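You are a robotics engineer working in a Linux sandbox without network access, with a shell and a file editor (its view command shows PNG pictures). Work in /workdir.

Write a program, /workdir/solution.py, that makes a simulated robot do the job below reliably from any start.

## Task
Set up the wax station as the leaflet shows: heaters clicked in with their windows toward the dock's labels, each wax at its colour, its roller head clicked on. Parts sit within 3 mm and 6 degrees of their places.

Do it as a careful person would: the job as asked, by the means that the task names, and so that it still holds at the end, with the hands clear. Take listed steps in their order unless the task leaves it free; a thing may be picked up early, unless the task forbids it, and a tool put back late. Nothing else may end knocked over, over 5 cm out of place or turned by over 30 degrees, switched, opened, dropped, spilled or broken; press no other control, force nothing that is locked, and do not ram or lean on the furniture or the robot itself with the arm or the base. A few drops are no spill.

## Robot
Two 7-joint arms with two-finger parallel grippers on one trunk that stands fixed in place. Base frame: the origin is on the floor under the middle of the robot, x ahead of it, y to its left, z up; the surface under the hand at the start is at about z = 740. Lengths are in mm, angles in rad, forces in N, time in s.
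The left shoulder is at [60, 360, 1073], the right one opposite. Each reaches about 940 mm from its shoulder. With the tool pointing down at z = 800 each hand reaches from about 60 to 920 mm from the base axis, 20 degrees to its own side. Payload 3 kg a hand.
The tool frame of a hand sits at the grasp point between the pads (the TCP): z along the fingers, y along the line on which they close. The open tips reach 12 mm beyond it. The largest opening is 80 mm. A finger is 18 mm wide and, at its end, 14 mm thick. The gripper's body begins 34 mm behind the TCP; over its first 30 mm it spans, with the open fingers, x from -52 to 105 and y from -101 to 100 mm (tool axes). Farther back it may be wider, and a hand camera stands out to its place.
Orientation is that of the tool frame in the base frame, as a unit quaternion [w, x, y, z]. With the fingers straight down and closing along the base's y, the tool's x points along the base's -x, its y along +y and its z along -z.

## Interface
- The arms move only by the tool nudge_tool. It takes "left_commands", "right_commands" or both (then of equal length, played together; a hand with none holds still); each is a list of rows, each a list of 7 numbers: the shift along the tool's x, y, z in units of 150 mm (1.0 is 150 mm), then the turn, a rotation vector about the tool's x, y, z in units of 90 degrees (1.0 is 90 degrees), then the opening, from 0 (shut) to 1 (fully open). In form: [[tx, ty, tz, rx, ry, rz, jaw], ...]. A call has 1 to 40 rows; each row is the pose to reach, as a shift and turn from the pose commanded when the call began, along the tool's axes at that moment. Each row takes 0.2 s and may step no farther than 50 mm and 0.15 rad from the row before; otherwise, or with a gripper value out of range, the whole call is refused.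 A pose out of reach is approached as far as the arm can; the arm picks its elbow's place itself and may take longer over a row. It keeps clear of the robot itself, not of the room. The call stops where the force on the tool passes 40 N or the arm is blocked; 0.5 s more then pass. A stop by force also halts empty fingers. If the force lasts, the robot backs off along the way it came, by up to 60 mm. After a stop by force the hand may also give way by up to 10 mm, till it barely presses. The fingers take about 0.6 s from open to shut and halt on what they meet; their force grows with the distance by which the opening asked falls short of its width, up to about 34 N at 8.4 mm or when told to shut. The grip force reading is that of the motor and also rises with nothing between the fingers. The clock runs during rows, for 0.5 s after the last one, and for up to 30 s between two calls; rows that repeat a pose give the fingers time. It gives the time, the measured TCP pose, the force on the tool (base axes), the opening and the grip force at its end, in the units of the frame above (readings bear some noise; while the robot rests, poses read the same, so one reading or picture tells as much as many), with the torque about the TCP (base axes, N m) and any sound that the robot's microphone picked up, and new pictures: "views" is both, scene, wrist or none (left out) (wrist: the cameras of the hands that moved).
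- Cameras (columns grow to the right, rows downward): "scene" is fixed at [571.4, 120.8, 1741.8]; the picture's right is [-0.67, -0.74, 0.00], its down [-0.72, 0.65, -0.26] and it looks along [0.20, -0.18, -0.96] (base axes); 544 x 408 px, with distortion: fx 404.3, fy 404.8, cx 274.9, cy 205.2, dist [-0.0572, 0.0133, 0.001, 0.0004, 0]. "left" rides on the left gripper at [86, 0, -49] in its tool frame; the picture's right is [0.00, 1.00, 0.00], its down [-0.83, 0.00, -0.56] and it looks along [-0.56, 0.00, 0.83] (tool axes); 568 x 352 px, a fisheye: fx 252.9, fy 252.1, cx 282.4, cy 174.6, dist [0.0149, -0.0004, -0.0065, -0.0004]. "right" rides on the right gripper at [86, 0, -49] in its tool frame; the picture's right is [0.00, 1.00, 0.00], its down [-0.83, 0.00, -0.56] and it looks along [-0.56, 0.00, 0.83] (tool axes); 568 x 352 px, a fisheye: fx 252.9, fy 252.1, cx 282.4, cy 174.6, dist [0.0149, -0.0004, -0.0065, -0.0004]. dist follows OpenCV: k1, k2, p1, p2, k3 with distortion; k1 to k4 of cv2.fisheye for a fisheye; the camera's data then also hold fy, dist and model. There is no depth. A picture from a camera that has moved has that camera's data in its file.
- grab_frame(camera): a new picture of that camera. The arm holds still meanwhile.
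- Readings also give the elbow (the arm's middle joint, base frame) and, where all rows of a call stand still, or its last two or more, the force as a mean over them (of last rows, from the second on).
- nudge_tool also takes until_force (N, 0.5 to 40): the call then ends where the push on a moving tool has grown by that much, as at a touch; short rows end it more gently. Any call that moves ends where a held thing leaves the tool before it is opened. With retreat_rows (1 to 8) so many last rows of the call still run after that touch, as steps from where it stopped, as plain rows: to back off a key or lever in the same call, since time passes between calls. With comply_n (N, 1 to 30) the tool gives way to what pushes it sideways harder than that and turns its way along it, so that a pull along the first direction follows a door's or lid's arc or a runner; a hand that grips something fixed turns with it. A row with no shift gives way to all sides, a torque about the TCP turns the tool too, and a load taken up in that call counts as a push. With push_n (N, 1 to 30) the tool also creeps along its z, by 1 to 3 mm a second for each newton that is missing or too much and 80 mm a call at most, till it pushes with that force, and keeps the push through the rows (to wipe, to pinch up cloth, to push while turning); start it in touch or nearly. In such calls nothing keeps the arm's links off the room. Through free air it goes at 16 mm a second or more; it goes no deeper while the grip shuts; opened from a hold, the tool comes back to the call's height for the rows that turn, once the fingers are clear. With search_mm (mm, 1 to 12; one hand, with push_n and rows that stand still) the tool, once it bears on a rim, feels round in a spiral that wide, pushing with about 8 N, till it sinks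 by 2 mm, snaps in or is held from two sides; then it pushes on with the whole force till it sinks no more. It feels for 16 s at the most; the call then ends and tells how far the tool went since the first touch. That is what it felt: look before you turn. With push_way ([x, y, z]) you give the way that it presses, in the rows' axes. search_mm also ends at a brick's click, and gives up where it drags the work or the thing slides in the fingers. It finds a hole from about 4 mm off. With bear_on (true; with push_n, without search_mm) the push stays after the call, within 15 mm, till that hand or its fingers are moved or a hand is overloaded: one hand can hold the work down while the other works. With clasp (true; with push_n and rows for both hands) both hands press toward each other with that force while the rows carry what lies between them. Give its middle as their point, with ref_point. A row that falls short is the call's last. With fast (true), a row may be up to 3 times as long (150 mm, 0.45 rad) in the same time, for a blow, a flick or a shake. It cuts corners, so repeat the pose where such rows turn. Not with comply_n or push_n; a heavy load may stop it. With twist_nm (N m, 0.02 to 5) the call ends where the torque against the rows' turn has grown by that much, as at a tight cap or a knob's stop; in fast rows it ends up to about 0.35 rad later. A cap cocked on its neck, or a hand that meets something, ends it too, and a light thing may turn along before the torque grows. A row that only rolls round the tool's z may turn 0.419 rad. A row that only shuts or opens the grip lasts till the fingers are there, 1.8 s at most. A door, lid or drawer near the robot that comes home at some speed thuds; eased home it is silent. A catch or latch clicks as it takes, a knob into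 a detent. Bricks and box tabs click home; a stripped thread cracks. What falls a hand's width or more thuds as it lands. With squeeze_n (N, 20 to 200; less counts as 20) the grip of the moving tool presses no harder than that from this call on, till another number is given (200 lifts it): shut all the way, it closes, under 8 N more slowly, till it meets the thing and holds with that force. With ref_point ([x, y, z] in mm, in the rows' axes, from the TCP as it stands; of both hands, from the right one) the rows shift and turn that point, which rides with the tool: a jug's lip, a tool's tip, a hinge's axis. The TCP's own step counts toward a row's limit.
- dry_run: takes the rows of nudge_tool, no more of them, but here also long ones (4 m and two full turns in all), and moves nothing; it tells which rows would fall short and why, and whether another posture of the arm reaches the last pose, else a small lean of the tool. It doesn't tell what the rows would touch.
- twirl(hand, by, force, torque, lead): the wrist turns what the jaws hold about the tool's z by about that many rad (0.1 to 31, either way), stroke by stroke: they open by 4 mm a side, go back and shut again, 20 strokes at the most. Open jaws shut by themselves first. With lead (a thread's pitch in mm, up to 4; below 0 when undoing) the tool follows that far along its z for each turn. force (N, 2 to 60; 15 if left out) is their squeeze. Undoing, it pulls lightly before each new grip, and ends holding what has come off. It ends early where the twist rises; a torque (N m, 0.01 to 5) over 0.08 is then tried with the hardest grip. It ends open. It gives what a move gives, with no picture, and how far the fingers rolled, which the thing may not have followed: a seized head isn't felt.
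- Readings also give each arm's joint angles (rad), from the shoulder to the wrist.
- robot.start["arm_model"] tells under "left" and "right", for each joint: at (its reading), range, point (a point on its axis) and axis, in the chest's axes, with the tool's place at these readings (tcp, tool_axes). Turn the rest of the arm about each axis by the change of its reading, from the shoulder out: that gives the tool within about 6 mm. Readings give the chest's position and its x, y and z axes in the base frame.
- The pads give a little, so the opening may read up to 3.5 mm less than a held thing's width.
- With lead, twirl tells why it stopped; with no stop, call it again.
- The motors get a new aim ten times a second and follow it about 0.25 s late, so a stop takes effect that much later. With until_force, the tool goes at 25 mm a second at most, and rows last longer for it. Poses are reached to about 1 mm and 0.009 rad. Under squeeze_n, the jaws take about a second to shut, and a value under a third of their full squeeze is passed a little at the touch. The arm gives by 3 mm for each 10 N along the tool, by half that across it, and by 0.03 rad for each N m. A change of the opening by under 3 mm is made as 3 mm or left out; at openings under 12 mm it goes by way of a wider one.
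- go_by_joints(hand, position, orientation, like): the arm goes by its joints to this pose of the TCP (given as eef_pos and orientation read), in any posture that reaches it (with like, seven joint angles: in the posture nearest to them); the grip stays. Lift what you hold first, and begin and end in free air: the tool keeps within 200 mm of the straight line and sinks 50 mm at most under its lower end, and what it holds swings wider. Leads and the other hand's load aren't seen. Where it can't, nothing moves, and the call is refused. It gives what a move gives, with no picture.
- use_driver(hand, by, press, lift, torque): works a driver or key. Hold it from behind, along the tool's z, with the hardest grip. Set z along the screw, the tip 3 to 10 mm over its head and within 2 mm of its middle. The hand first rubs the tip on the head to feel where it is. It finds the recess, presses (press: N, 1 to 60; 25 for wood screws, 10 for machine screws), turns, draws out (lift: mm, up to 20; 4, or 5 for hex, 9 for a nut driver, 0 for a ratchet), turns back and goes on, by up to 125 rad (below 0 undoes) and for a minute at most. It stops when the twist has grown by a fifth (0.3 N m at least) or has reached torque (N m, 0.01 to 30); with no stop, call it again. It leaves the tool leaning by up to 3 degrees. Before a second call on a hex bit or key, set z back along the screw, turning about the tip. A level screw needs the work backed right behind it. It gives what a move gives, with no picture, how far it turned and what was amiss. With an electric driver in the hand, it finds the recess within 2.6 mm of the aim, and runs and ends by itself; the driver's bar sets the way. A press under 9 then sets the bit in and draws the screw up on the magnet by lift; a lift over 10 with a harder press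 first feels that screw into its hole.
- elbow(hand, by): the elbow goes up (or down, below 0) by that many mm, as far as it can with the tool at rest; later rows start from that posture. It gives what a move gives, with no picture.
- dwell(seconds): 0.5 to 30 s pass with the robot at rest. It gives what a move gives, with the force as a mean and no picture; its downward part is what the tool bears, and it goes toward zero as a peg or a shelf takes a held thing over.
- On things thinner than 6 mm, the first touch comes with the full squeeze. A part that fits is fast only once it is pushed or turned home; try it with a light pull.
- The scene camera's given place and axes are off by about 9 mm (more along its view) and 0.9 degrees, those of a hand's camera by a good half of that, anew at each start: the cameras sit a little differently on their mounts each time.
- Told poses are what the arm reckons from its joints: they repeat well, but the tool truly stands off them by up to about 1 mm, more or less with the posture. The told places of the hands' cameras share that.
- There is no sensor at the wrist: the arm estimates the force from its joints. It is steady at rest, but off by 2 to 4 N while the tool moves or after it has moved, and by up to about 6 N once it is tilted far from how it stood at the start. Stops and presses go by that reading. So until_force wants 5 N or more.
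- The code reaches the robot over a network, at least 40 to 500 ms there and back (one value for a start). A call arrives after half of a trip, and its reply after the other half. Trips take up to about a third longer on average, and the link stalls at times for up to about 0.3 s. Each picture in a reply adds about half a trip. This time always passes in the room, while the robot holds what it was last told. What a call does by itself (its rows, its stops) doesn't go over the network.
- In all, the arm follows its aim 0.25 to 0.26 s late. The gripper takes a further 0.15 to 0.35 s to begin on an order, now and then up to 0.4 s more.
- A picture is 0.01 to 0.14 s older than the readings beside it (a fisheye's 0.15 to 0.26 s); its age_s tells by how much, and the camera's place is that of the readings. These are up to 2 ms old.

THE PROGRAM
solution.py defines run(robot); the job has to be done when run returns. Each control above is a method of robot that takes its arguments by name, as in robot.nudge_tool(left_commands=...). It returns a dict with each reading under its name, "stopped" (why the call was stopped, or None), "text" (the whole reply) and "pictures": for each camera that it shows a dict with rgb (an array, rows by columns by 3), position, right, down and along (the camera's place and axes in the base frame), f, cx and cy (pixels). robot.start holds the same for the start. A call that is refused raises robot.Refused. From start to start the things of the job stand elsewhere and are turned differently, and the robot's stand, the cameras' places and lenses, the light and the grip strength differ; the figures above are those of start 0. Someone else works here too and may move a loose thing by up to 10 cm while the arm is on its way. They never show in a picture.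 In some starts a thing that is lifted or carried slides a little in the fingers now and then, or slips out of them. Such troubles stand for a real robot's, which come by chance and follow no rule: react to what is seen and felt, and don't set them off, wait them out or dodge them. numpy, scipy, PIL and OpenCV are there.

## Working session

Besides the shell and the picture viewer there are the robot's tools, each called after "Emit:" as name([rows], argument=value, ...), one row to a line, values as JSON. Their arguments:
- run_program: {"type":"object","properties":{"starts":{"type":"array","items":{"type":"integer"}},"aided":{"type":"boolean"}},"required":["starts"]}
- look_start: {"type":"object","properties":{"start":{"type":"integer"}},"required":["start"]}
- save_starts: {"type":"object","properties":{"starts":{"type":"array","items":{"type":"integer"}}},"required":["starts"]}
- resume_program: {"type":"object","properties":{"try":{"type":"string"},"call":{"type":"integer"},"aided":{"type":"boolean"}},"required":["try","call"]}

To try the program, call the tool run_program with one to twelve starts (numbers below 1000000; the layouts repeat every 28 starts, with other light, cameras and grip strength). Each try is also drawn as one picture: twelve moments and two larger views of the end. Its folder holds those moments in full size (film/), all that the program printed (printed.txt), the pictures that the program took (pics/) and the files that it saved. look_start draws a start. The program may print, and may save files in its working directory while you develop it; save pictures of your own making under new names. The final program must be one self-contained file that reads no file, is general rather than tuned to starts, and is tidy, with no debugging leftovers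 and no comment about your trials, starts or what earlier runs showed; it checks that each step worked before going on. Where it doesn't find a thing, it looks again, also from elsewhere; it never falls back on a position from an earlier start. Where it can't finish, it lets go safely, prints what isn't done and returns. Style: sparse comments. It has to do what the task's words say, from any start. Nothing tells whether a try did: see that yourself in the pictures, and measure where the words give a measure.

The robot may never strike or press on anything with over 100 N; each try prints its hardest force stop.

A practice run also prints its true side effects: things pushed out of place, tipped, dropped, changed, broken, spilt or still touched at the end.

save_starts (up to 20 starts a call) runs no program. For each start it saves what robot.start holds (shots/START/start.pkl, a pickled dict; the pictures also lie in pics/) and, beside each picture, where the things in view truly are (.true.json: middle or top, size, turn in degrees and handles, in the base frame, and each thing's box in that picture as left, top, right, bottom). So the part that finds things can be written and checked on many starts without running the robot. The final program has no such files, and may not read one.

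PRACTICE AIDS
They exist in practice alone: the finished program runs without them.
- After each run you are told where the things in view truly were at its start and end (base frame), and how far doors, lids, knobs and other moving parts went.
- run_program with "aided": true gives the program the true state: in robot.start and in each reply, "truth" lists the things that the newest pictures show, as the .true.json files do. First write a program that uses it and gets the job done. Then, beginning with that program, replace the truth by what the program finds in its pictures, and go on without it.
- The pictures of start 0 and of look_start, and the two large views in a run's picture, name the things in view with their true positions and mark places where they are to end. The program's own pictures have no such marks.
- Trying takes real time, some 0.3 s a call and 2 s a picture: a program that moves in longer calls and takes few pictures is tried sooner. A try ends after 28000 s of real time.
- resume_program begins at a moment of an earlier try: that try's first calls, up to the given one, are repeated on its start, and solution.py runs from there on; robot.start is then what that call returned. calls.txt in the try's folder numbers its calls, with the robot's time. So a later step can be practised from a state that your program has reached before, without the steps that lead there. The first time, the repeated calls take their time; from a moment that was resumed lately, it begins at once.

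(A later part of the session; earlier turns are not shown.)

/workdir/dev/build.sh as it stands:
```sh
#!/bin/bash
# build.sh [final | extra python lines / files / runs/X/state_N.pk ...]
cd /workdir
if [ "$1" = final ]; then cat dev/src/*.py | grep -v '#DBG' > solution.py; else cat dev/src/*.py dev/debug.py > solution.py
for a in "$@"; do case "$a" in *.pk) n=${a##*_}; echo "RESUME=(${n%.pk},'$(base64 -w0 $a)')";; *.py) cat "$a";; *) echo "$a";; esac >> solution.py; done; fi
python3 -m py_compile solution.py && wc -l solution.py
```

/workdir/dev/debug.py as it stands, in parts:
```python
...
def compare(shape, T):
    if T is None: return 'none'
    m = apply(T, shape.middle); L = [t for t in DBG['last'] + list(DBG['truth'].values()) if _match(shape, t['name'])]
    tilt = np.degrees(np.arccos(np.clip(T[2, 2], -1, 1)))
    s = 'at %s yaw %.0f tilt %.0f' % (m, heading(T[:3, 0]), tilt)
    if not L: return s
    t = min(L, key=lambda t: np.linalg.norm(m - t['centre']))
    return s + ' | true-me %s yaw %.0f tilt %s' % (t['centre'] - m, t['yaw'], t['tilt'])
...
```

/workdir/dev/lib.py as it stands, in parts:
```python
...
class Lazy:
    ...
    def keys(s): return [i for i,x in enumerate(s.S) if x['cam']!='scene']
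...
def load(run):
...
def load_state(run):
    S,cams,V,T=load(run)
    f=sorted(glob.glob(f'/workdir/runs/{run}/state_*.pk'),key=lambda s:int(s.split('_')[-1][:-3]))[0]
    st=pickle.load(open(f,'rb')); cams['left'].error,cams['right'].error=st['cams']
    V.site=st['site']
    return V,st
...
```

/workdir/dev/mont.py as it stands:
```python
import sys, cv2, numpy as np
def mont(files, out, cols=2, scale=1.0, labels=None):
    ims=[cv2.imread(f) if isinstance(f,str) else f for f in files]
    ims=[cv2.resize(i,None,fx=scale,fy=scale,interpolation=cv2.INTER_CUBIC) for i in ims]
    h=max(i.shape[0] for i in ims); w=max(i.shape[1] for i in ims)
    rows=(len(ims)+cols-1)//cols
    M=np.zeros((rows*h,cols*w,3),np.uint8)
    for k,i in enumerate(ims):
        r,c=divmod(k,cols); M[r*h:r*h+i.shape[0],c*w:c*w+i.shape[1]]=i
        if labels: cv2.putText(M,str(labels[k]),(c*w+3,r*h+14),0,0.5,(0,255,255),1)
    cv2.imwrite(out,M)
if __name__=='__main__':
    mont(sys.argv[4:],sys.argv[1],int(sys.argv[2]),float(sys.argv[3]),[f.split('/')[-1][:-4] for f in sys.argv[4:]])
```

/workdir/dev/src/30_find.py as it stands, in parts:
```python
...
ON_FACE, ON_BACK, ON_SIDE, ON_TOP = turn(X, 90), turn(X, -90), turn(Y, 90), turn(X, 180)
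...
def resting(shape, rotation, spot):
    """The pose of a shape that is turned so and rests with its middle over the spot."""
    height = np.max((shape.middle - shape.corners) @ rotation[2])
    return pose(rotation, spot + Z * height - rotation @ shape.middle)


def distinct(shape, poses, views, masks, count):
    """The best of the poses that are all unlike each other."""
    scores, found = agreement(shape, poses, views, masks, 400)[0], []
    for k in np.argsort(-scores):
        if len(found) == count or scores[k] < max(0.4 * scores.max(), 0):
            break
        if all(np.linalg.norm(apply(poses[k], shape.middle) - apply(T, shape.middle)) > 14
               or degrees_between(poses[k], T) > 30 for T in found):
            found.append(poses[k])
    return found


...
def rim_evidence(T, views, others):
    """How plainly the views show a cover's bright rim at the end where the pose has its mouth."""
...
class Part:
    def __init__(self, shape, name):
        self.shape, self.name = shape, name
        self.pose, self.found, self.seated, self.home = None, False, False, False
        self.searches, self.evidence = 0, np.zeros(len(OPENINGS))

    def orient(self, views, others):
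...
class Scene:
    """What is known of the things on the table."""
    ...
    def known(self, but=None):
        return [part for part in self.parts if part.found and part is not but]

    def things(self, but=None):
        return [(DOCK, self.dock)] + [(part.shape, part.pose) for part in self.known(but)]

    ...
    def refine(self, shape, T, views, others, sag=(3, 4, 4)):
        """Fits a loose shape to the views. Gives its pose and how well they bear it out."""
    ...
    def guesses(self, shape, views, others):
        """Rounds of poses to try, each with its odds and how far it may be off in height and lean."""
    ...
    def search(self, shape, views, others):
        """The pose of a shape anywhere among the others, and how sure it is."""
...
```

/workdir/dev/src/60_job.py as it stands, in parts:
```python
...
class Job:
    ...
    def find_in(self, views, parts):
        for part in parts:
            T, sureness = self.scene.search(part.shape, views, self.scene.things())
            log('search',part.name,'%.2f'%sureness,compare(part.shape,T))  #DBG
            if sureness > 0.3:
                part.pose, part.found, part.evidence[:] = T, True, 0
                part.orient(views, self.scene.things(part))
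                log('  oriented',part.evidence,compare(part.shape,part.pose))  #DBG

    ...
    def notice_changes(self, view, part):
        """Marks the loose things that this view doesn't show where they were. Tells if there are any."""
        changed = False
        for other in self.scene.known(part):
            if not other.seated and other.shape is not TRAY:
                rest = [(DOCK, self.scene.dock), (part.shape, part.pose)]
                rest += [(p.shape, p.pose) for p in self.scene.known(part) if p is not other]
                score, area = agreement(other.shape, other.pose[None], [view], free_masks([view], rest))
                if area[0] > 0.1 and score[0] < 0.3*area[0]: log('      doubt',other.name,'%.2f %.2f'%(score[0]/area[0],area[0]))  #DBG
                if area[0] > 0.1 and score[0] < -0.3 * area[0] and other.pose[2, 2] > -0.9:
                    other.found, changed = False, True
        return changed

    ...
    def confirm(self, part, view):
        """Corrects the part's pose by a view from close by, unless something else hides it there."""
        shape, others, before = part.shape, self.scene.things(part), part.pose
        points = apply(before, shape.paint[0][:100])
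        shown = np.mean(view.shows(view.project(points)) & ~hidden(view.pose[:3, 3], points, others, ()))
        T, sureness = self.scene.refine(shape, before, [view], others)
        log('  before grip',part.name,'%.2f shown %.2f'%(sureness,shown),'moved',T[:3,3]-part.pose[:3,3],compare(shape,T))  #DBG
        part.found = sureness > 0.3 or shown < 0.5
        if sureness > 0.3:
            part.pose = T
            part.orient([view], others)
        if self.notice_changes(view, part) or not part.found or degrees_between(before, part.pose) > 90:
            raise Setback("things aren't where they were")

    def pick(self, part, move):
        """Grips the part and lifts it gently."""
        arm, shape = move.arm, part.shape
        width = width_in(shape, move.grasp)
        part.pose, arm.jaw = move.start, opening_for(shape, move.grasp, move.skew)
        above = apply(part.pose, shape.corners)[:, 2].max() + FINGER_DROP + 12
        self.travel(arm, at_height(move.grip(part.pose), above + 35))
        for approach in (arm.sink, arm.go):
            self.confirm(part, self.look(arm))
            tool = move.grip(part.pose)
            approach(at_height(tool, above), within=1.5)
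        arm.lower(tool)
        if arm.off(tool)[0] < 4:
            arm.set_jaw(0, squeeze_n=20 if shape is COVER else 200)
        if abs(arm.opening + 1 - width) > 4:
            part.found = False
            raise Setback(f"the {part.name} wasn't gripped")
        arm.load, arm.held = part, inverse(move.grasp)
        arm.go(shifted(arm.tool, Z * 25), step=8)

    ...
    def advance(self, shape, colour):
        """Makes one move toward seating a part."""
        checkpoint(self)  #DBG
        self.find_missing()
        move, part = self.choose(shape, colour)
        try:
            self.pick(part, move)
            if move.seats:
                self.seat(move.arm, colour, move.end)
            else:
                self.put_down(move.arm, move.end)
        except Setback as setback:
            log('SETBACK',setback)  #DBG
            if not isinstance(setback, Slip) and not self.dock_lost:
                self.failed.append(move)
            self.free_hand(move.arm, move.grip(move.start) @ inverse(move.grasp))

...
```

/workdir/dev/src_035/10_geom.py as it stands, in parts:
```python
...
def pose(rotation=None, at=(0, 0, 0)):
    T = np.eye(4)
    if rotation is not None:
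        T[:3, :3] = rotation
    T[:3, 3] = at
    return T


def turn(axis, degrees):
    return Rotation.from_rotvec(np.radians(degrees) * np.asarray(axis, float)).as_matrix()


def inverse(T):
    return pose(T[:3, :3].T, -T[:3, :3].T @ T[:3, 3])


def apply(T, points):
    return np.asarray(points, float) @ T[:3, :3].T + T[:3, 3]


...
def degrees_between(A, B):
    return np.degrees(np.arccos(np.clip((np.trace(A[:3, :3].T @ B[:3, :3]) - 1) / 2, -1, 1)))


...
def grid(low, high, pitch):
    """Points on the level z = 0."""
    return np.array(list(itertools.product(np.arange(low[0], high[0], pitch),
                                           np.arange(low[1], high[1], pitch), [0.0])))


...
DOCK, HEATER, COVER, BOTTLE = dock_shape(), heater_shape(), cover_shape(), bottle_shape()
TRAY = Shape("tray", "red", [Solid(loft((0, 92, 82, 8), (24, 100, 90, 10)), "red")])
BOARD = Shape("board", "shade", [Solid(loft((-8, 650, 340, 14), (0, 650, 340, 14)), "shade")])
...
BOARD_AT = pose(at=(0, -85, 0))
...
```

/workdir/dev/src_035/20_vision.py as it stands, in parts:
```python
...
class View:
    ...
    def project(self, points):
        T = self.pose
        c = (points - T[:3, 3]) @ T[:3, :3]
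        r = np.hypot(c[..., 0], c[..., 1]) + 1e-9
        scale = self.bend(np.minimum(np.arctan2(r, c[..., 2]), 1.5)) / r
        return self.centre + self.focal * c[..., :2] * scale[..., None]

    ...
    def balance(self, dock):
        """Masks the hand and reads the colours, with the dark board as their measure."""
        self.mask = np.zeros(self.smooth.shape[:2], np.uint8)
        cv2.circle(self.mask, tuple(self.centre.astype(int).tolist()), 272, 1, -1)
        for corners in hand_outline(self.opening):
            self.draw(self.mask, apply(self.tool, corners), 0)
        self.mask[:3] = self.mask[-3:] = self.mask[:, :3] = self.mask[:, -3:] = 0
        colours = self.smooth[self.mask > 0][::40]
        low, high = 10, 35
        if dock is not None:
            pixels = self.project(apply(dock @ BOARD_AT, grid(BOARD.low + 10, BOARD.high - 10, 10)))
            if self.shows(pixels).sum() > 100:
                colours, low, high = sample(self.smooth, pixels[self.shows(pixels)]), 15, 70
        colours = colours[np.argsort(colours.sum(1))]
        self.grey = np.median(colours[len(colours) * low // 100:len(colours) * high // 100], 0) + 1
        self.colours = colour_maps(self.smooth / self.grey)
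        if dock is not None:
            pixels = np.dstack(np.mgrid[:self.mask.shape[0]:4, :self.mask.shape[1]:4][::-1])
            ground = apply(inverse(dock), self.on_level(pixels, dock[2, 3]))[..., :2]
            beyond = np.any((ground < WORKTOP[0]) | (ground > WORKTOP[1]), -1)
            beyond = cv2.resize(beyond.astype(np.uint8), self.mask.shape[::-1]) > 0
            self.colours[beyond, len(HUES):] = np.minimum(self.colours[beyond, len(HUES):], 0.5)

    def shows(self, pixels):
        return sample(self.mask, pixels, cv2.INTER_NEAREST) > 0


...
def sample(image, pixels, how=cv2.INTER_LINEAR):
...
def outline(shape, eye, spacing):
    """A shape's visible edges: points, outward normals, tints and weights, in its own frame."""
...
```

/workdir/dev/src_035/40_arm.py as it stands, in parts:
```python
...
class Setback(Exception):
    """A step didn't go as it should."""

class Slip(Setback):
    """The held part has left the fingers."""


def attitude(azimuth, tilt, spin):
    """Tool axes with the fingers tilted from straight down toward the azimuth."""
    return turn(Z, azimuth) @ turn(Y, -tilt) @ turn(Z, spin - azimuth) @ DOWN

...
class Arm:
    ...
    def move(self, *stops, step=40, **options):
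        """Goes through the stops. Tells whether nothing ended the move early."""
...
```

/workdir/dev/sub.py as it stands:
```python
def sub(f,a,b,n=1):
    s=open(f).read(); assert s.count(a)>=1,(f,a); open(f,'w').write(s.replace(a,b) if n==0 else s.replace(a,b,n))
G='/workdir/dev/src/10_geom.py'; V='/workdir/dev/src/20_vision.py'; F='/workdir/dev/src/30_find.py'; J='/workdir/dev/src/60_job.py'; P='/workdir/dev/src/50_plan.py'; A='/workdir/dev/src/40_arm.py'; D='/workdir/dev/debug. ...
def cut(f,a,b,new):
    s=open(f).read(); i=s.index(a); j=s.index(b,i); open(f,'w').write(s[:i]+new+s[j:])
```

```bash
cd /workdir; cat > dev/t_conf.py <<'EOF'
exec(open('/workdir/dev/lib.py').read())
import re
def cases(run):
    """each look in pick(): shot number, state file, part name, believed middle/yaw, logged sureness, doubts, outcome"""
    L=open(f'/workdir/runs/{run}/fine.txt').read().split('\n'); out=[]; cp=None; shot=None; k=0; dirty=False
    for i,l in enumerate(L):
        if 'CHECKPOINT' in l: cp=int(l.split()[-1]); k=0; dirty=False
        if l.startswith('search') or 'NOTE' in l: dirty=True
        m=re.search(r'\[shot (\d+)',l)
        if m: shot=int(m[1])
        m=re.match(r'  before grip (.*) ([\d.]+) shown ([\d.]+) .* at \[(.*?)\] yaw',l)
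        if m:
            j=i+1; d=[]
            while 'doubt' in L[j]: d.append(L[j].strip()); j+=1
            out.append(dict(run=run,cp=cp,shot=shot,name=m[1],sure=float(m[2]),shown=float(m[3]),at=np.array(m[4].split(),float),k=k,doubts=d,fail="aren't where" in L[j],dirty=dirty)); k+=1
    return out
def scene_at(c):
    st=pickle.load(open(f"/workdir/runs/{c['run']}/state_{c['cp']}.pk",'rb')); sc=Scene(st['site']); sc.dock=st['dock']
    for p,d in zip(sc.parts,st['parts']):
        p.__dict__.update(d)
        if p.pose is not None: p.found=True
    part=min([p for p in sc.parts if p.name==c['name'] and p.found],key=lambda p:np.linalg.norm(apply(p.pose,p.shape.middle)-c['at']))
    return sc,part
def wire(view,sc,part,scale=1):
    im=np.ascontiguousarray(view.smooth[...,::-1].astype(np.uint8))
    cv2.drawContours(im,cv2.findContours(view.mask,cv2.RETR_LIST,cv2.CHAIN_APPROX_NONE)[0],-1,(255,255,0),1)
    for p in sc.known():
        if p.seated: continue
        pts=apply(p.pose,outline(p.shape,apply(inverse(p.pose),view.pose[:3,3]),0.03)[0])
        for q in view.project(pts): cv2.circle(im,tuple(q.round().astype(int).tolist()),1,(0,0,255) if p is part else (0,255,0),-1)
    return im
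if __name__=='__main__':
    ims=[];labels=[]
    for run in sys.argv[1:]:
        V,_=load_state(run)
        for c in cases(run):
            if c['fail']:
                sc,part=scene_at(c); ims.append(wire(V[c['shot']],sc,part)); labels.append('%s s%d k%d %s %.2f %s'%(run[-3:],c['shot'],c['k'],c['name'][:6],c['sure'],' '.join(d[6:] for d in c['doubts'])))
    mont(ims[:12],'/tmp/conf.png',3,1.0,labels[:12]); print(labels)
EOF
python3 dev/t_conf.py 038_start424 038_start428 038_start432 038_start429
```

```text
['424 s31 k1 honey  0.39 aloe wax -0.99 0.40 oil bottle -1.00 0.10', '424 s43 k1 honey  0.45 aloe wax -1.00 0.46', '424 s71 k1 yellow 0.60 cover -0.95 0.47', '424 s106 k1 cover 0.24 oil bottle 0.24 0.32', '428 s41 k1 rose w 0.74 oil bottle -0.41 0.18', '428 s46 k0 rose w 0.71 oil bottle -0.44 0.12', '428 s68 k1 green  0.00 ', '432 s67 k1 cover 0.09 oil bottle 0.20 0.28', '432 s73 k1 cover 0.05 oil bottle 0.15 0.29', '429 s31 k1 honey  0.74 cover -0.36 0.19', '429 s78 k1 cover 0.00 ']
```

View /tmp/conf.png

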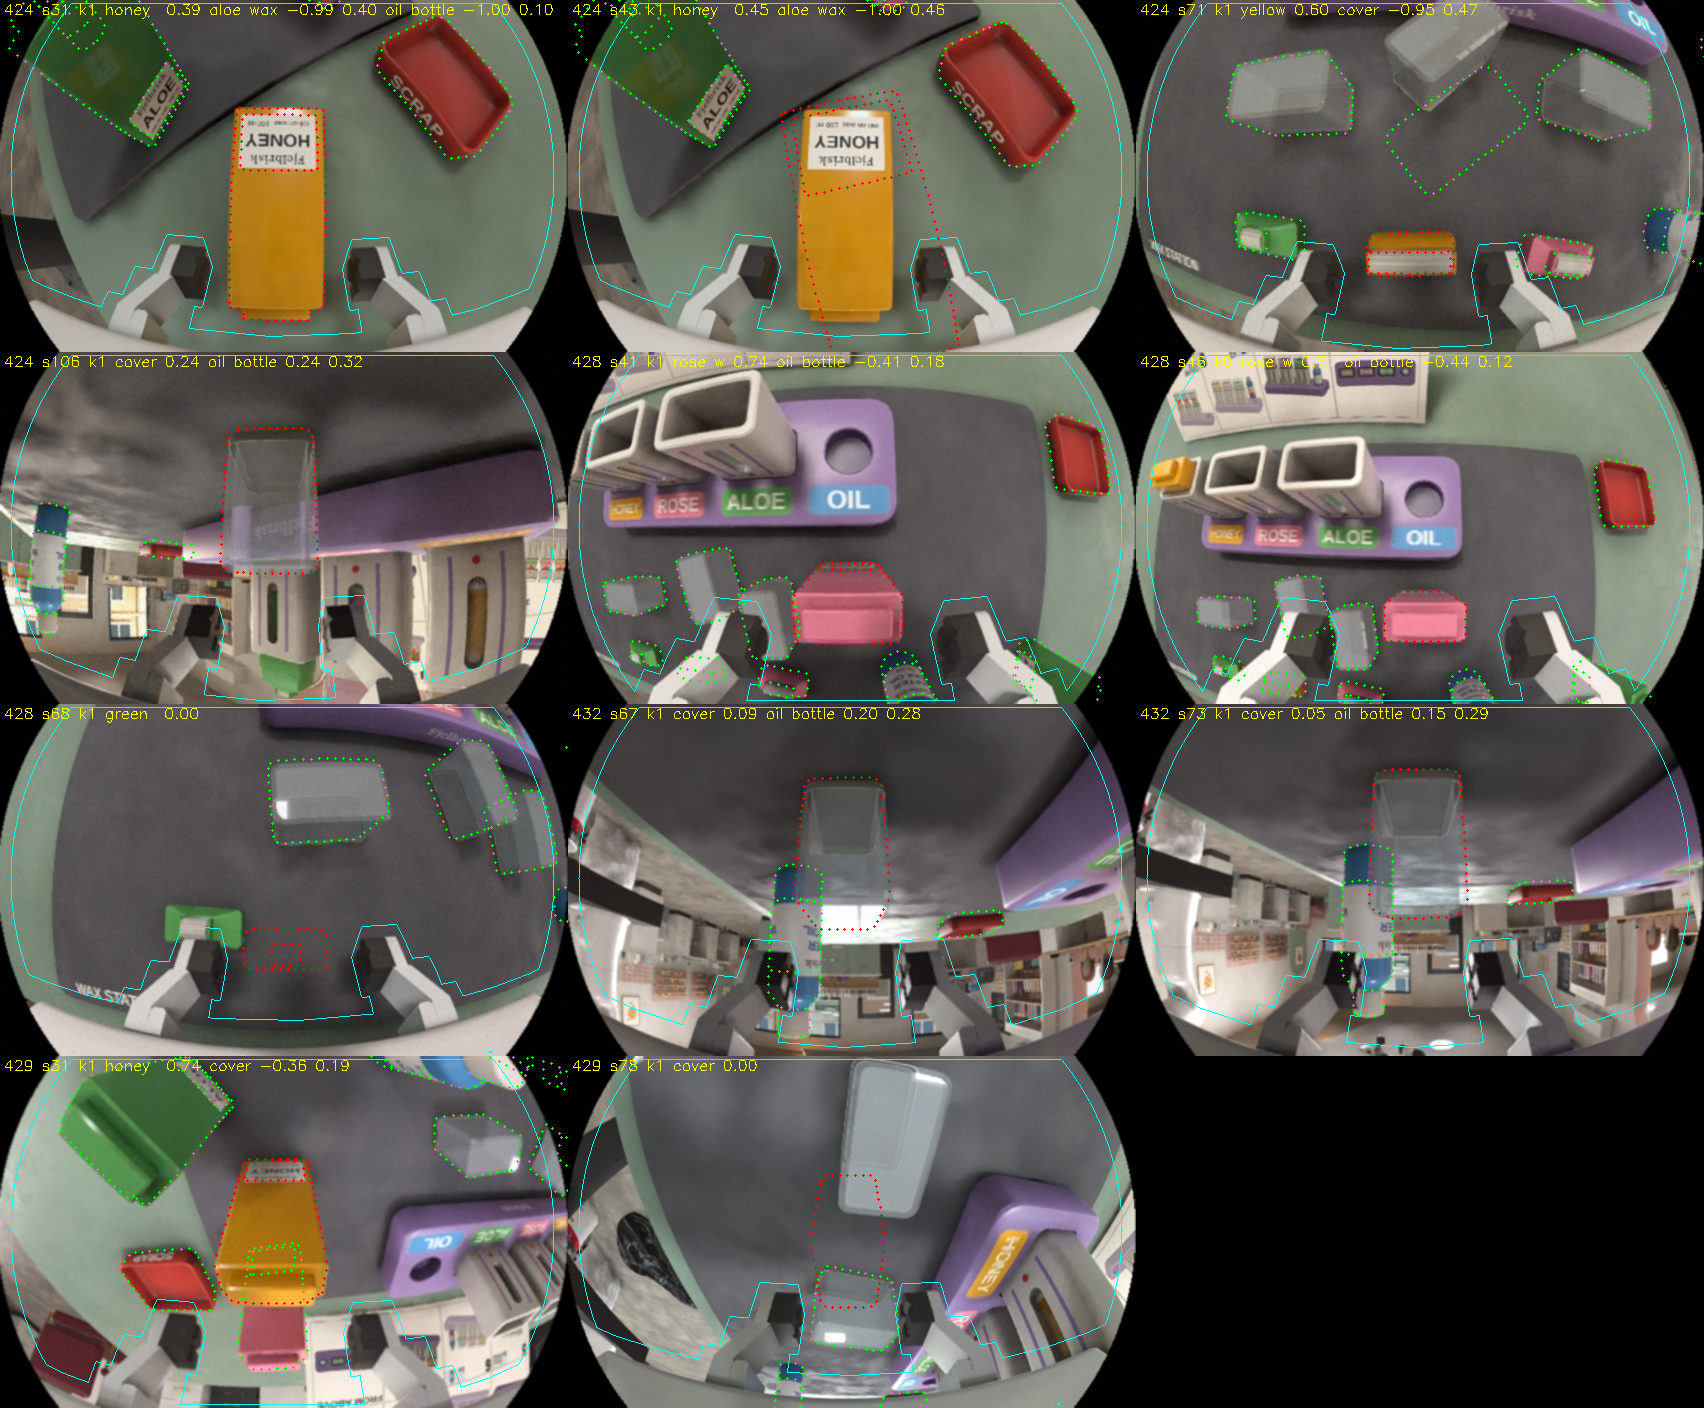

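```bash
cd /workdir; cat > dev/t_x.py <<'EOF'
exec(open('/workdir/dev/t_conf.py').read().split("if __name__")[0])
V,_=load_state('038_start424'); v=V[31]
print(v.grey, v.smooth[60,110], v.smooth[100,120], v.smooth[120,90],v.smooth[40,250], v.colours[60,110], v.colours[100,120])
pixels=v.project(apply(V.site@BOARD_AT,grid(BOARD.low+10,BOARD.high-10,10))); print(v.shows(pixels).sum())
c=sample(v.smooth,pixels[v.shows(pixels)]); c=c[np.argsort(c.sum(1))]; print(c[::len(c)//12])
EOF
python3 dev/t_x.py
```

```text
[51.08 72.07 38.81] [59.94 77.12 48.97] [40.67 62.06 28.08] [67.46 65.33 65.45] [73.35 70.85 71.43] [0.  0.  0.  0.  0.  1.  0.  0.  0.  0.8] [0. 0. 0. 0. 0. 0. 0. 0. 0. 1.]
372
[[31.04 25.91 25.32]
 [45.21 66.14 28.01]
 [49.28 66.07 29.78]
 [46.25 68.87 33.72]
 [44.87 73.38 36.09]
 [54.61 74.78 31.92]
 [48.68 81.75 40.27]
 [61.31 76.9  48.37]
 [67.14 64.86 64.51]
 [70.44 65.28 65.27]
 [70.19 68.72 68.24]
 [72.93 71.37 70.83]]
```

```bash
cd /workdir; cat > dev/t_x.py <<'EOF'
exec(open('/workdir/dev/t_conf.py').read().split("if __name__")[0])
def grey(v,site,low,high,lim,n=100):
    pixels=v.project(apply(site@BOARD_AT,grid(BOARD.low+10,BOARD.high-10,10)))
    c=sample(v.smooth,pixels[v.shows(pixels)]); c=c[np.ptp(c,axis=1)<lim*c.max(1)]
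    if len(c)<=n: return None
    c=c[np.argsort(c.sum(1))]; return np.median(c[len(c)*low//100:len(c)*high//100],0)+1
for run in ['038_start%d'%s for s in range(424,434)]+['035_start%d'%s for s in range(414,424)]:
    V,_=load_state(run); R=[]; none=0; sat=[]
    for i in V.keys()[1::2]:
        v=V[i]; a=grey(v,V.site,15,70,9); b=grey(v,V.site,20,75,0.25)
        if a is None: continue
        if b is None: none+=1; continue
        R.append(b.mean()/a.mean()); sat.append((np.ptp(a)/a.max(),np.ptp(b)/b.max()))
    print(run[-3:],none,np.percentile(R,[0,10,50,90,100]),np.percentile(sat,[50,100],axis=0).ravel())
EOF
python3 dev/t_x.py
```

```text
424 0 [1.   1.   1.01 1.02 1.26] [0.06 0.05 0.46 0.09]
425 0 [0.97 0.99 1.01 1.01 1.04] [0.04 0.04 0.06 0.05]
426 0 [0.99 1.   1.01 1.03 1.04] [0.09 0.09 0.14 0.1 ]
427 0 [0.98 1.   1.01 1.01 1.03] [0.04 0.04 0.07 0.06]
428 0 [1.   1.   1.01 1.02 1.02] [0.04 0.04 0.06 0.05]
429 0 [0.98 1.   1.01 1.01 1.17] [0.04 0.04 0.11 0.06]
430 0 [0.97 0.99 1.   1.02 1.04] [0.12 0.12 0.15 0.15]
431 0 [0.99 1.   1.01 1.03 1.05] [0.06 0.05 0.16 0.13]
432 0 [0.97 0.99 1.01 1.02 1.06] [0.04 0.04 0.08 0.06]
433 0 [1.   1.01 1.01 1.02 1.03] [0.04 0.03 0.1  0.06]
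414 0 [0.98 0.99 1.   1.01 1.02] [0.07 0.07 0.09 0.09]
415 0 [0.99 1.   1.01 1.02 1.08] [0.04 0.04 0.09 0.07]
416 0 [1.   1.   1.01 1.02 1.04] [0.17 0.18 0.21 0.19]
417 0 [0.99 1.   1.01 1.02 1.04] [0.02 0.02 0.04 0.03]
418 0 [0.98 1.   1.   1.01 1.01] [0.05 0.04 0.08 0.07]
419 0 [0.98 0.99 1.   1.02 1.03] [0.05 0.04 0.09 0.09]
420 0 [1.   1.   1.01 1.03 1.04] [0.08 0.08 0.11 0.1 ]
421 0 [0.96 1.01 1.01 1.02 1.05] [0.1  0.09 0.2  0.13]
422 0 [0.99 1.01 1.01 1.02 1.03] [0.05 0.05 0.08 0.07]
423 0 [1.   1.   1.01 1.03 1.04] [0.12 0.12 0.14 0.13]
```

```bash
cd /workdir; cp -r dev/src dev/src_038; cat > /tmp/e1.py <<'EOF'
exec(open('/workdir/dev/sub.py').read())
sub(V,'''            if self.shows(pixels).sum() > 100:
                colours, low, high = sample(self.smooth, pixels[self.shows(pixels)]), 15, 70
''','''            board = sample(self.smooth, pixels[self.shows(pixels)])
            board = board[board.min(1) > 0.7 * board.max(1)]
            if len(board) > 100:
                colours, low, high = board, 18, 72
''')
sub(A,'''class Slip(Setback):
    """The held part has left the fingers."""
''','''class Slip(Setback):
    """The held part has left the fingers."""


class Surprise(Setback):
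    """Something near the hand isn't where it was."""
''')
sub(F,'''        self.pose, self.found, self.seated, self.home = None, False, False, False
''','''        self.pose, self.found, self.seated, self.home = None, False, False, False
        self.faint = False  # it has been missed in a view from close by, yet was still there
''')
sub(J,'''            if sureness > 0.3:
                part.pose, part.found, part.evidence[:] = T, True, 0
''','''            if sureness > 0.3:
                part.faint = part.pose is not None and np.linalg.norm((T - part.pose) @ (*part.shape.middle, 1)) < 8
                part.pose, part.found, part.evidence[:] = T, True, 0
''')
sub(J,'''            if not other.seated and other.shape is not TRAY:
                rest =''','''            if not other.seated and not other.faint and other.shape is not TRAY:
                rest =''')
sub(J,'''        part.found = sureness > 0.3 or shown < 0.5
''','''        part.found = sureness > 0.3 or shown < 0.5 or part.faint
''')
sub(J,'''        if self.notice_changes(view, part) or not part.found or degrees_between(before, part.pose) > 90:
            raise Setback("things aren't where they were")
''','''        changed = self.notice_changes(view, part)
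        if not part.found or degrees_between(before, part.pose) > 90:
            raise Setback(f"the {part.name} isn't where it was")
        if changed:
            raise Surprise("things aren't where they were")
''')
sub(J,'''        arm.load, arm.held = part, inverse(move.grasp)
''','''        arm.load, arm.held, part.faint = part, inverse(move.grasp), False
''')
sub(J,'''if not isinstance(setback, Slip) and not self.dock_lost:''','''if not isinstance(setback, (Slip, Surprise)) and not self.dock_lost:''')
EOF
python3 /tmp/e1.py; grep -n "part.faint = " dev/src/60_job.py
```

```text
141:                part.faint = part.pose is not None and np.linalg.norm((T - part.pose) @ (*part.shape.middle, 1)) < 8
255:        arm.load, arm.held, part.faint = part, inverse(move.grasp), False
```

```bash
cd /workdir; cat > /tmp/e1.py <<'EOF'
exec(open('/workdir/dev/sub.py').read())
sub(J,'np.linalg.norm((T - part.pose) @ (*part.shape.middle, 1)) < 8','apart(part.shape, T, part.pose) < 8')
sub(F,'''def distinct(shape,''','''def apart(shape, A, B):
    return np.linalg.norm(apply(A, shape.middle) - apply(B, shape.middle))


def distinct(shape,''')
sub(F,'''        if all(np.linalg.norm(apply(poses[k], shape.middle) - apply(T, shape.middle)) > 14
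               or degrees_between(poses[k], T) > 30 for T in found):''','''        if all(apart(shape, poses[k], T) > 14 or degrees_between(poses[k], T) > 30 for T in found):''')
EOF
python3 /tmp/e1.py; cat > dev/t_x.py <<'EOF'
exec(open('/workdir/dev/t_conf.py').read().split("if __name__")[0])
run='038_start427'; V,_=load_state(run); C=[c for c in cases(run) if c['cp']>=399][:14]
print([(c['shot'],c['sure']) for c in C])
T=pose(turn(Z,14),(763,-45,748.2))
ims=[];lab=[]
for s in [C[0]['shot']-4,C[0]['shot']-3,C[0]['shot']-2,C[0]['shot']-1,C[0]['shot'],C[1]['shot'],C[5]['shot'],C[6]['shot']]:
    v=V[s]; p=v.project(apply(T,COVER.middle)); im=v.smooth[...,::-1].astype(np.uint8)
    x=int(np.clip(p[0]-90,0,568-180)); y=int(np.clip(p[1]-90,0,352-180)); ims.append(im[y:y+180,x:x+180].copy()); lab.append(s)
mont(ims,'/tmp/c.png',4,2.0,lab)
EOF
python3 dev/t_x.py
```

```text
[(76, 0.54), (77, 0.18), (82, 0.57), (83, 0.16), (88, 0.52), (89, 0.26), (94, 0.51), (95, 0.55), (96, 0.19), (101, 0.48), (102, 0.2), (107, 0.5), (108, 0.24), (113, 0.59)]
```

View /tmp/c.png

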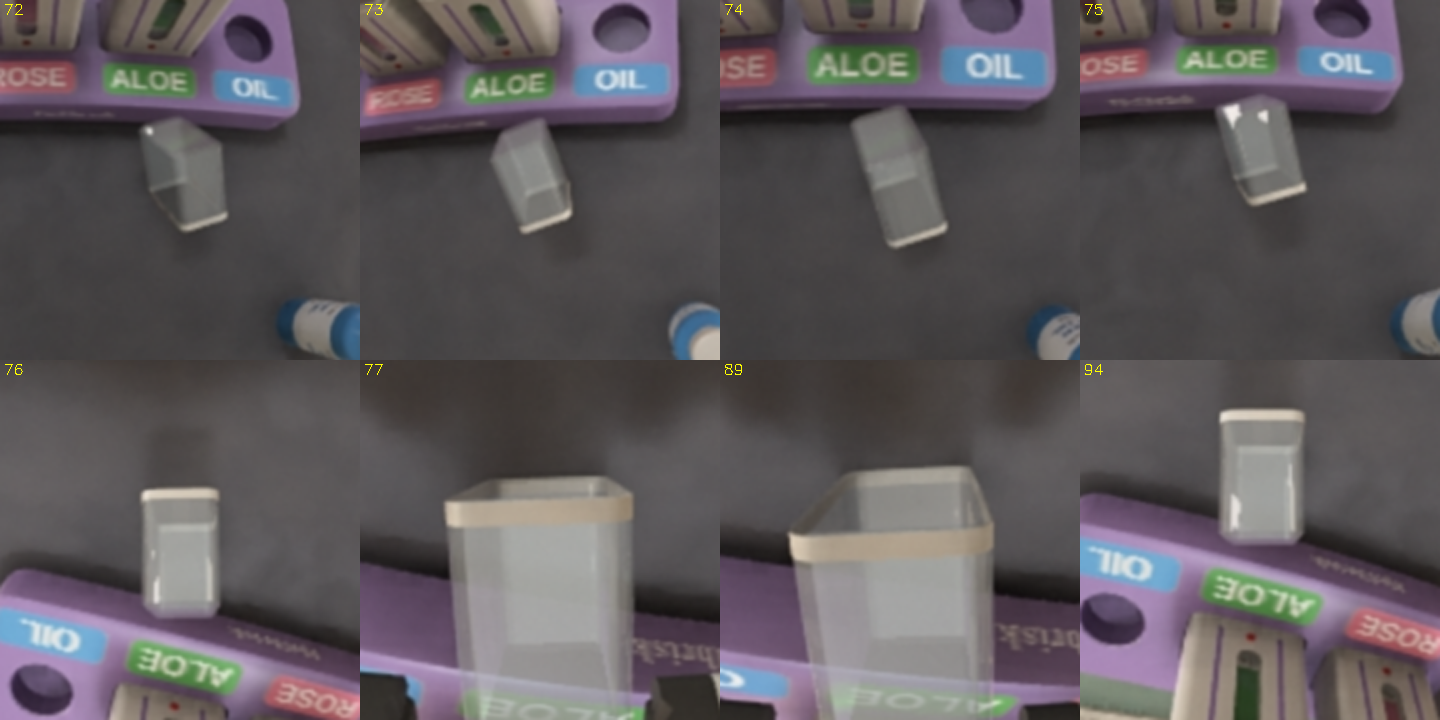

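```bash
cd /workdir; dev/lg 038_start427 150 | awk '/CHECKPOINT 478/{on=1} on' | grep -v '^    [lr] ' | grep -v "oriented\|^plan.*c[0-4]\.[0-9] az 1[0-9] " | sed -n 1,32p; cat > dev/t_x.py <<'EOF'
exec(open('/workdir/dev/t_conf.py').read().split("if __name__")[0])
run='038_start427'; V,_=load_state(run); C=[c for c in cases(run) if c['cp']>=399]
sc,part=scene_at(C[0]); part.found=False; others=sc.things()
for first in (72,78,84):
  views=[V[i] for i in range(first,first+4)]
  for odds,sag,gs in sc.guesses(COVER,views,others):
    for g in gs:
        T,s=sc.refine(COVER,g,views,others,sag)
        if s>0.2: print(first,odds,'%.2f rim %.2f'%(s,rim_evidence(T,views,others)),compare(COVER,T),'x-up %.2f'%T[2,0],'low %.1f'%apply(T,COVER.corners)[:,2].min())
  for yaw in (14,194):
    g=resting(COVER,turn(Z,yaw)@ON_SIDE,np.array([763,-45,748.2])); T,s=sc.refine(COVER,g,views,others)
    print('   given %.2f rim %.2f'%(s,rim_evidence(T,views,others)),compare(COVER,T),T[:3,2])
EOF
python3 dev/t_x.py
```

```text
 CHECKPOINT 478
search cover 0.36 at [763.5 -43.1 772.2] yaw -162 tilt 0
 before grip cover 0.48 shown 1.00 moved [0.6 -1.2 0. ] at [764.1 -44.3 772.2] yaw 15 tilt 0
 before grip cover 0.20 shown 1.00 moved [5.6 2.3 0. ] at [769.7 -42. 772.2] yaw 14 tilt 0
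SETBACK things aren't where they were
 CHECKPOINT 497
search cover 0.39 at [767.6 -43.7 772.2] yaw 16 tilt 0
plan cover left c5.2 az 16 t 15v L699 -> az 50 t 15v L644 h24 to [730.3 54.7 748.2] up skew 0
 before grip cover 0.50 shown 1.00 moved [-5.2 -1.2 0. ] at [762.4 -44.9 772.2] yaw 15 tilt 0
 before grip cover 0.24 shown 1.00 moved [6.9 3.8 0. ] at [769.3 -41.1 772.2] yaw 14 tilt 0
SETBACK things aren't where they were
 CHECKPOINT 515
search cover 0.36 at [766.5 -42.1 772.2] yaw 18 tilt 0
 before grip cover 0.59 shown 1.00 moved [4.9 1. 0. ] at [771.4 -41.1 772.2] yaw -164 tilt 0
 before grip cover 0.35 shown 0.97 moved [0.7 0.9 0. ] at [772. -40.2 772.2] yaw -167 tilt 0
 in hand cover 0.20 0.21 0.57 SLID change [14.1 0.1 3.2] [0. -24.3 0.1] at [728.2 -7.9 793.7] yaw -130 tilt 25
SETBACK there is no room to put the cover down
 in hand cover 0.57 0.63 change [-0. 0.1 0.2] [0. -0. 0.] at [767.4 -41.9 793.4] yaw -162 tilt 0
SETBACK in putting back
 CHECKPOINT 548
search cover 0.79 at [742.2 -49.7 772.2] yaw -161 tilt 0
plan cover right c5.5 az -71 t 40^ L695 -> az -1 t 40^ L675 h47 SEAT
 before grip cover 0.80 shown 1.00 moved [-0.5 -1.5 0. ] at [741.7 -51.2 772.2] yaw -162 tilt 0
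 before grip cover 0.85 shown 1.00 moved [-0.3 1.5 0. ] at [741.4 -49.7 772.2] yaw -161 tilt 0
 in hand cover 0.94 0.95 change [0.4 -0.8 0.8] [0. -0.1 -0.1] at [811.9 -25.2 943.1] yaw -91 tilt 1
 seat seen 0.80 [0.1 2.1 0. ] [-0. 0. 0.9]
 lowered: left 0.6 
 released: left 0.6 False 
 in seat cover 0.0 0.82 0.50 [0. -0.3 0.4]
===== bottle blue
 CHECKPOINT 577
plan oil bottle right c11.8 az 30 t 35^ L469 -> az 30 t 35^ L658 h110 SEAT
72 1.0 0.34 rim 0.01 at [763.61 -43.59 772.2 ] yaw 17 tilt 0 x-up 0.00 low 748.2
72 1.0 0.36 rim 0.01 at [760.22 -44.73 772.2 ] yaw -163 tilt 0 x-up 0.00 low 748.2
72 0.85 0.42 rim 0.24 at [760.15 -44.2  780.8 ] yaw 21 tilt 84 x-up -0.99 low 750.3
72 0.75 0.22 rim -0.02 at [776.55 -50.7  758.07] yaw 15 tilt 79 x-up -0.18 low 734.3
72 0.75 0.35 rim 0.24 at [767.16 -42.04 783.92] yaw -3 tilt 58 x-up -0.80 low 745.7
72 0.75 0.21 rim -0.01 at [771.42 -46.97 776.29] yaw 19 tilt 55 x-up 0.52 low 739.8
   given 0.49 rim 0.24 at [762.2  -43.53 781.48] yaw 19 tilt 78 [0.94 0.26 0.2 ]
   given 0.42 rim 0.24 at [760.16 -44.2  780.82] yaw 21 tilt 84 [0.96 0.27 0.11]
78 1.0 0.39 rim 0.01 at [762.98 -44.16 772.2 ] yaw -162 tilt 0 x-up 0.00 low 748.2
78 1.0 0.39 rim 0.01 at [764.58 -43.66 772.2 ] yaw 17 tilt 0 x-up 0.00 low 748.2
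78 0.85 0.40 rim 0.00 at [763.37 -44.01 776.99] yaw -149 tilt 87 x-up -1.00 low 747.6
78 0.75 0.29 rim 0.24 at [766.77 -43.25 783.33] yaw -3 tilt 55 x-up -0.73 low 744.8
   given 0.48 rim 0.24 at [759.81 -45.39 773.69] yaw 14 tilt 82 [0.95 0.29 0.14]
   given 0.36 rim 0.00 at [763.93 -43.84 777.43] yaw -150 tilt 94 [ 0.96  0.29 -0.07]
84 1.0 0.37 rim 0.01 at [766.89 -42.05 772.2 ] yaw 18 tilt 0 x-up 0.00 low 748.2
84 1.0 0.37 rim 0.01 at [766.86 -42.05 772.2 ] yaw -162 tilt 0 x-up 0.00 low 748.2
84 0.75 0.24 rim 0.24 at [767.13 -44.1  782.42] yaw -140 tilt 56 x-up 0.70 low 744.2
84 0.75 0.34 rim 0.01 at [768.02 -49.36 787.86] yaw 18 tilt 33 x-up 0.41 low 751.9
   given 0.42 rim 0.24 at [760.32 -44.37 777.33] yaw 13 tilt 83 [0.95 0.3  0.12]
   given 0.42 rim 0.24 at [760.34 -44.42 778.28] yaw 11 tilt 83 [0.95 0.3  0.12]
```

```bash
cd /workdir; cat > dev/t_x.py <<'EOF'
exec(open('/workdir/dev/t_conf.py').read().split("if __name__")[0])
for run in sys.argv[1:]:
    V,st=load_state(run); sc=Scene(st['site']); views=[V[i] for i in range(1,17)]; out=[]
    for p,d in zip(sc.parts,st['parts']):
        T,s=sc.search(p.shape,views,sc.things()); p.pose,p.found=T,s>0.3
        e=min(apart(p.shape,T,q['pose']) for q in st['parts'] if q['name']==p.name)
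        out.append('%.2f/%.0f'%(s,e))
    print(run[-3:],' '.join(out),flush=True)
EOF
(python3 dev/t_x.py 038_start424 038_start427 035_start416 > /tmp/a.txt & python3 dev/t_x.py 038_start431 035_start421 038_start430 > /tmp/b.txt; wait); cat /tmp/a.txt /tmp/b.txt; dev/build.sh
```

```text
424 0.49/0 0.44/0 0.82/0 0.64/0 0.56/0 0.77/0 0.71/0 0.72/0 0.67/0 0.65/0 0.66/0 0.71/0 0.65/0 0.60/0
427 0.50/0 0.62/0 0.63/0 0.61/0 0.62/0 0.85/0 0.72/0 0.69/0 0.68/0 0.71/0 0.63/0 0.68/0 0.67/0 0.58/0
416 0.44/0 0.68/0 0.61/0 0.57/0 0.50/0 0.74/0 0.66/0 0.66/0 0.60/0 0.61/0 0.62/0 0.65/0 0.63/0 0.58/0
431 0.65/0 0.73/0 0.82/0 0.49/0 0.65/0 0.86/0 0.76/0 0.71/0 0.77/0 0.75/0 0.70/0 0.78/0 0.75/0 0.70/0
421 0.57/1 0.74/0 0.83/0 0.74/0 0.63/0 0.85/0 0.77/0 0.72/0 0.79/0 0.78/0 0.73/0 0.77/0 0.75/0 0.63/0
430 0.50/0 0.59/0 0.76/0 0.69/0 0.55/0 0.81/0 0.72/0 0.60/0 0.73/0 0.72/0 0.68/0 0.69/0 0.66/0 0.65/0
2103 solution.py
```

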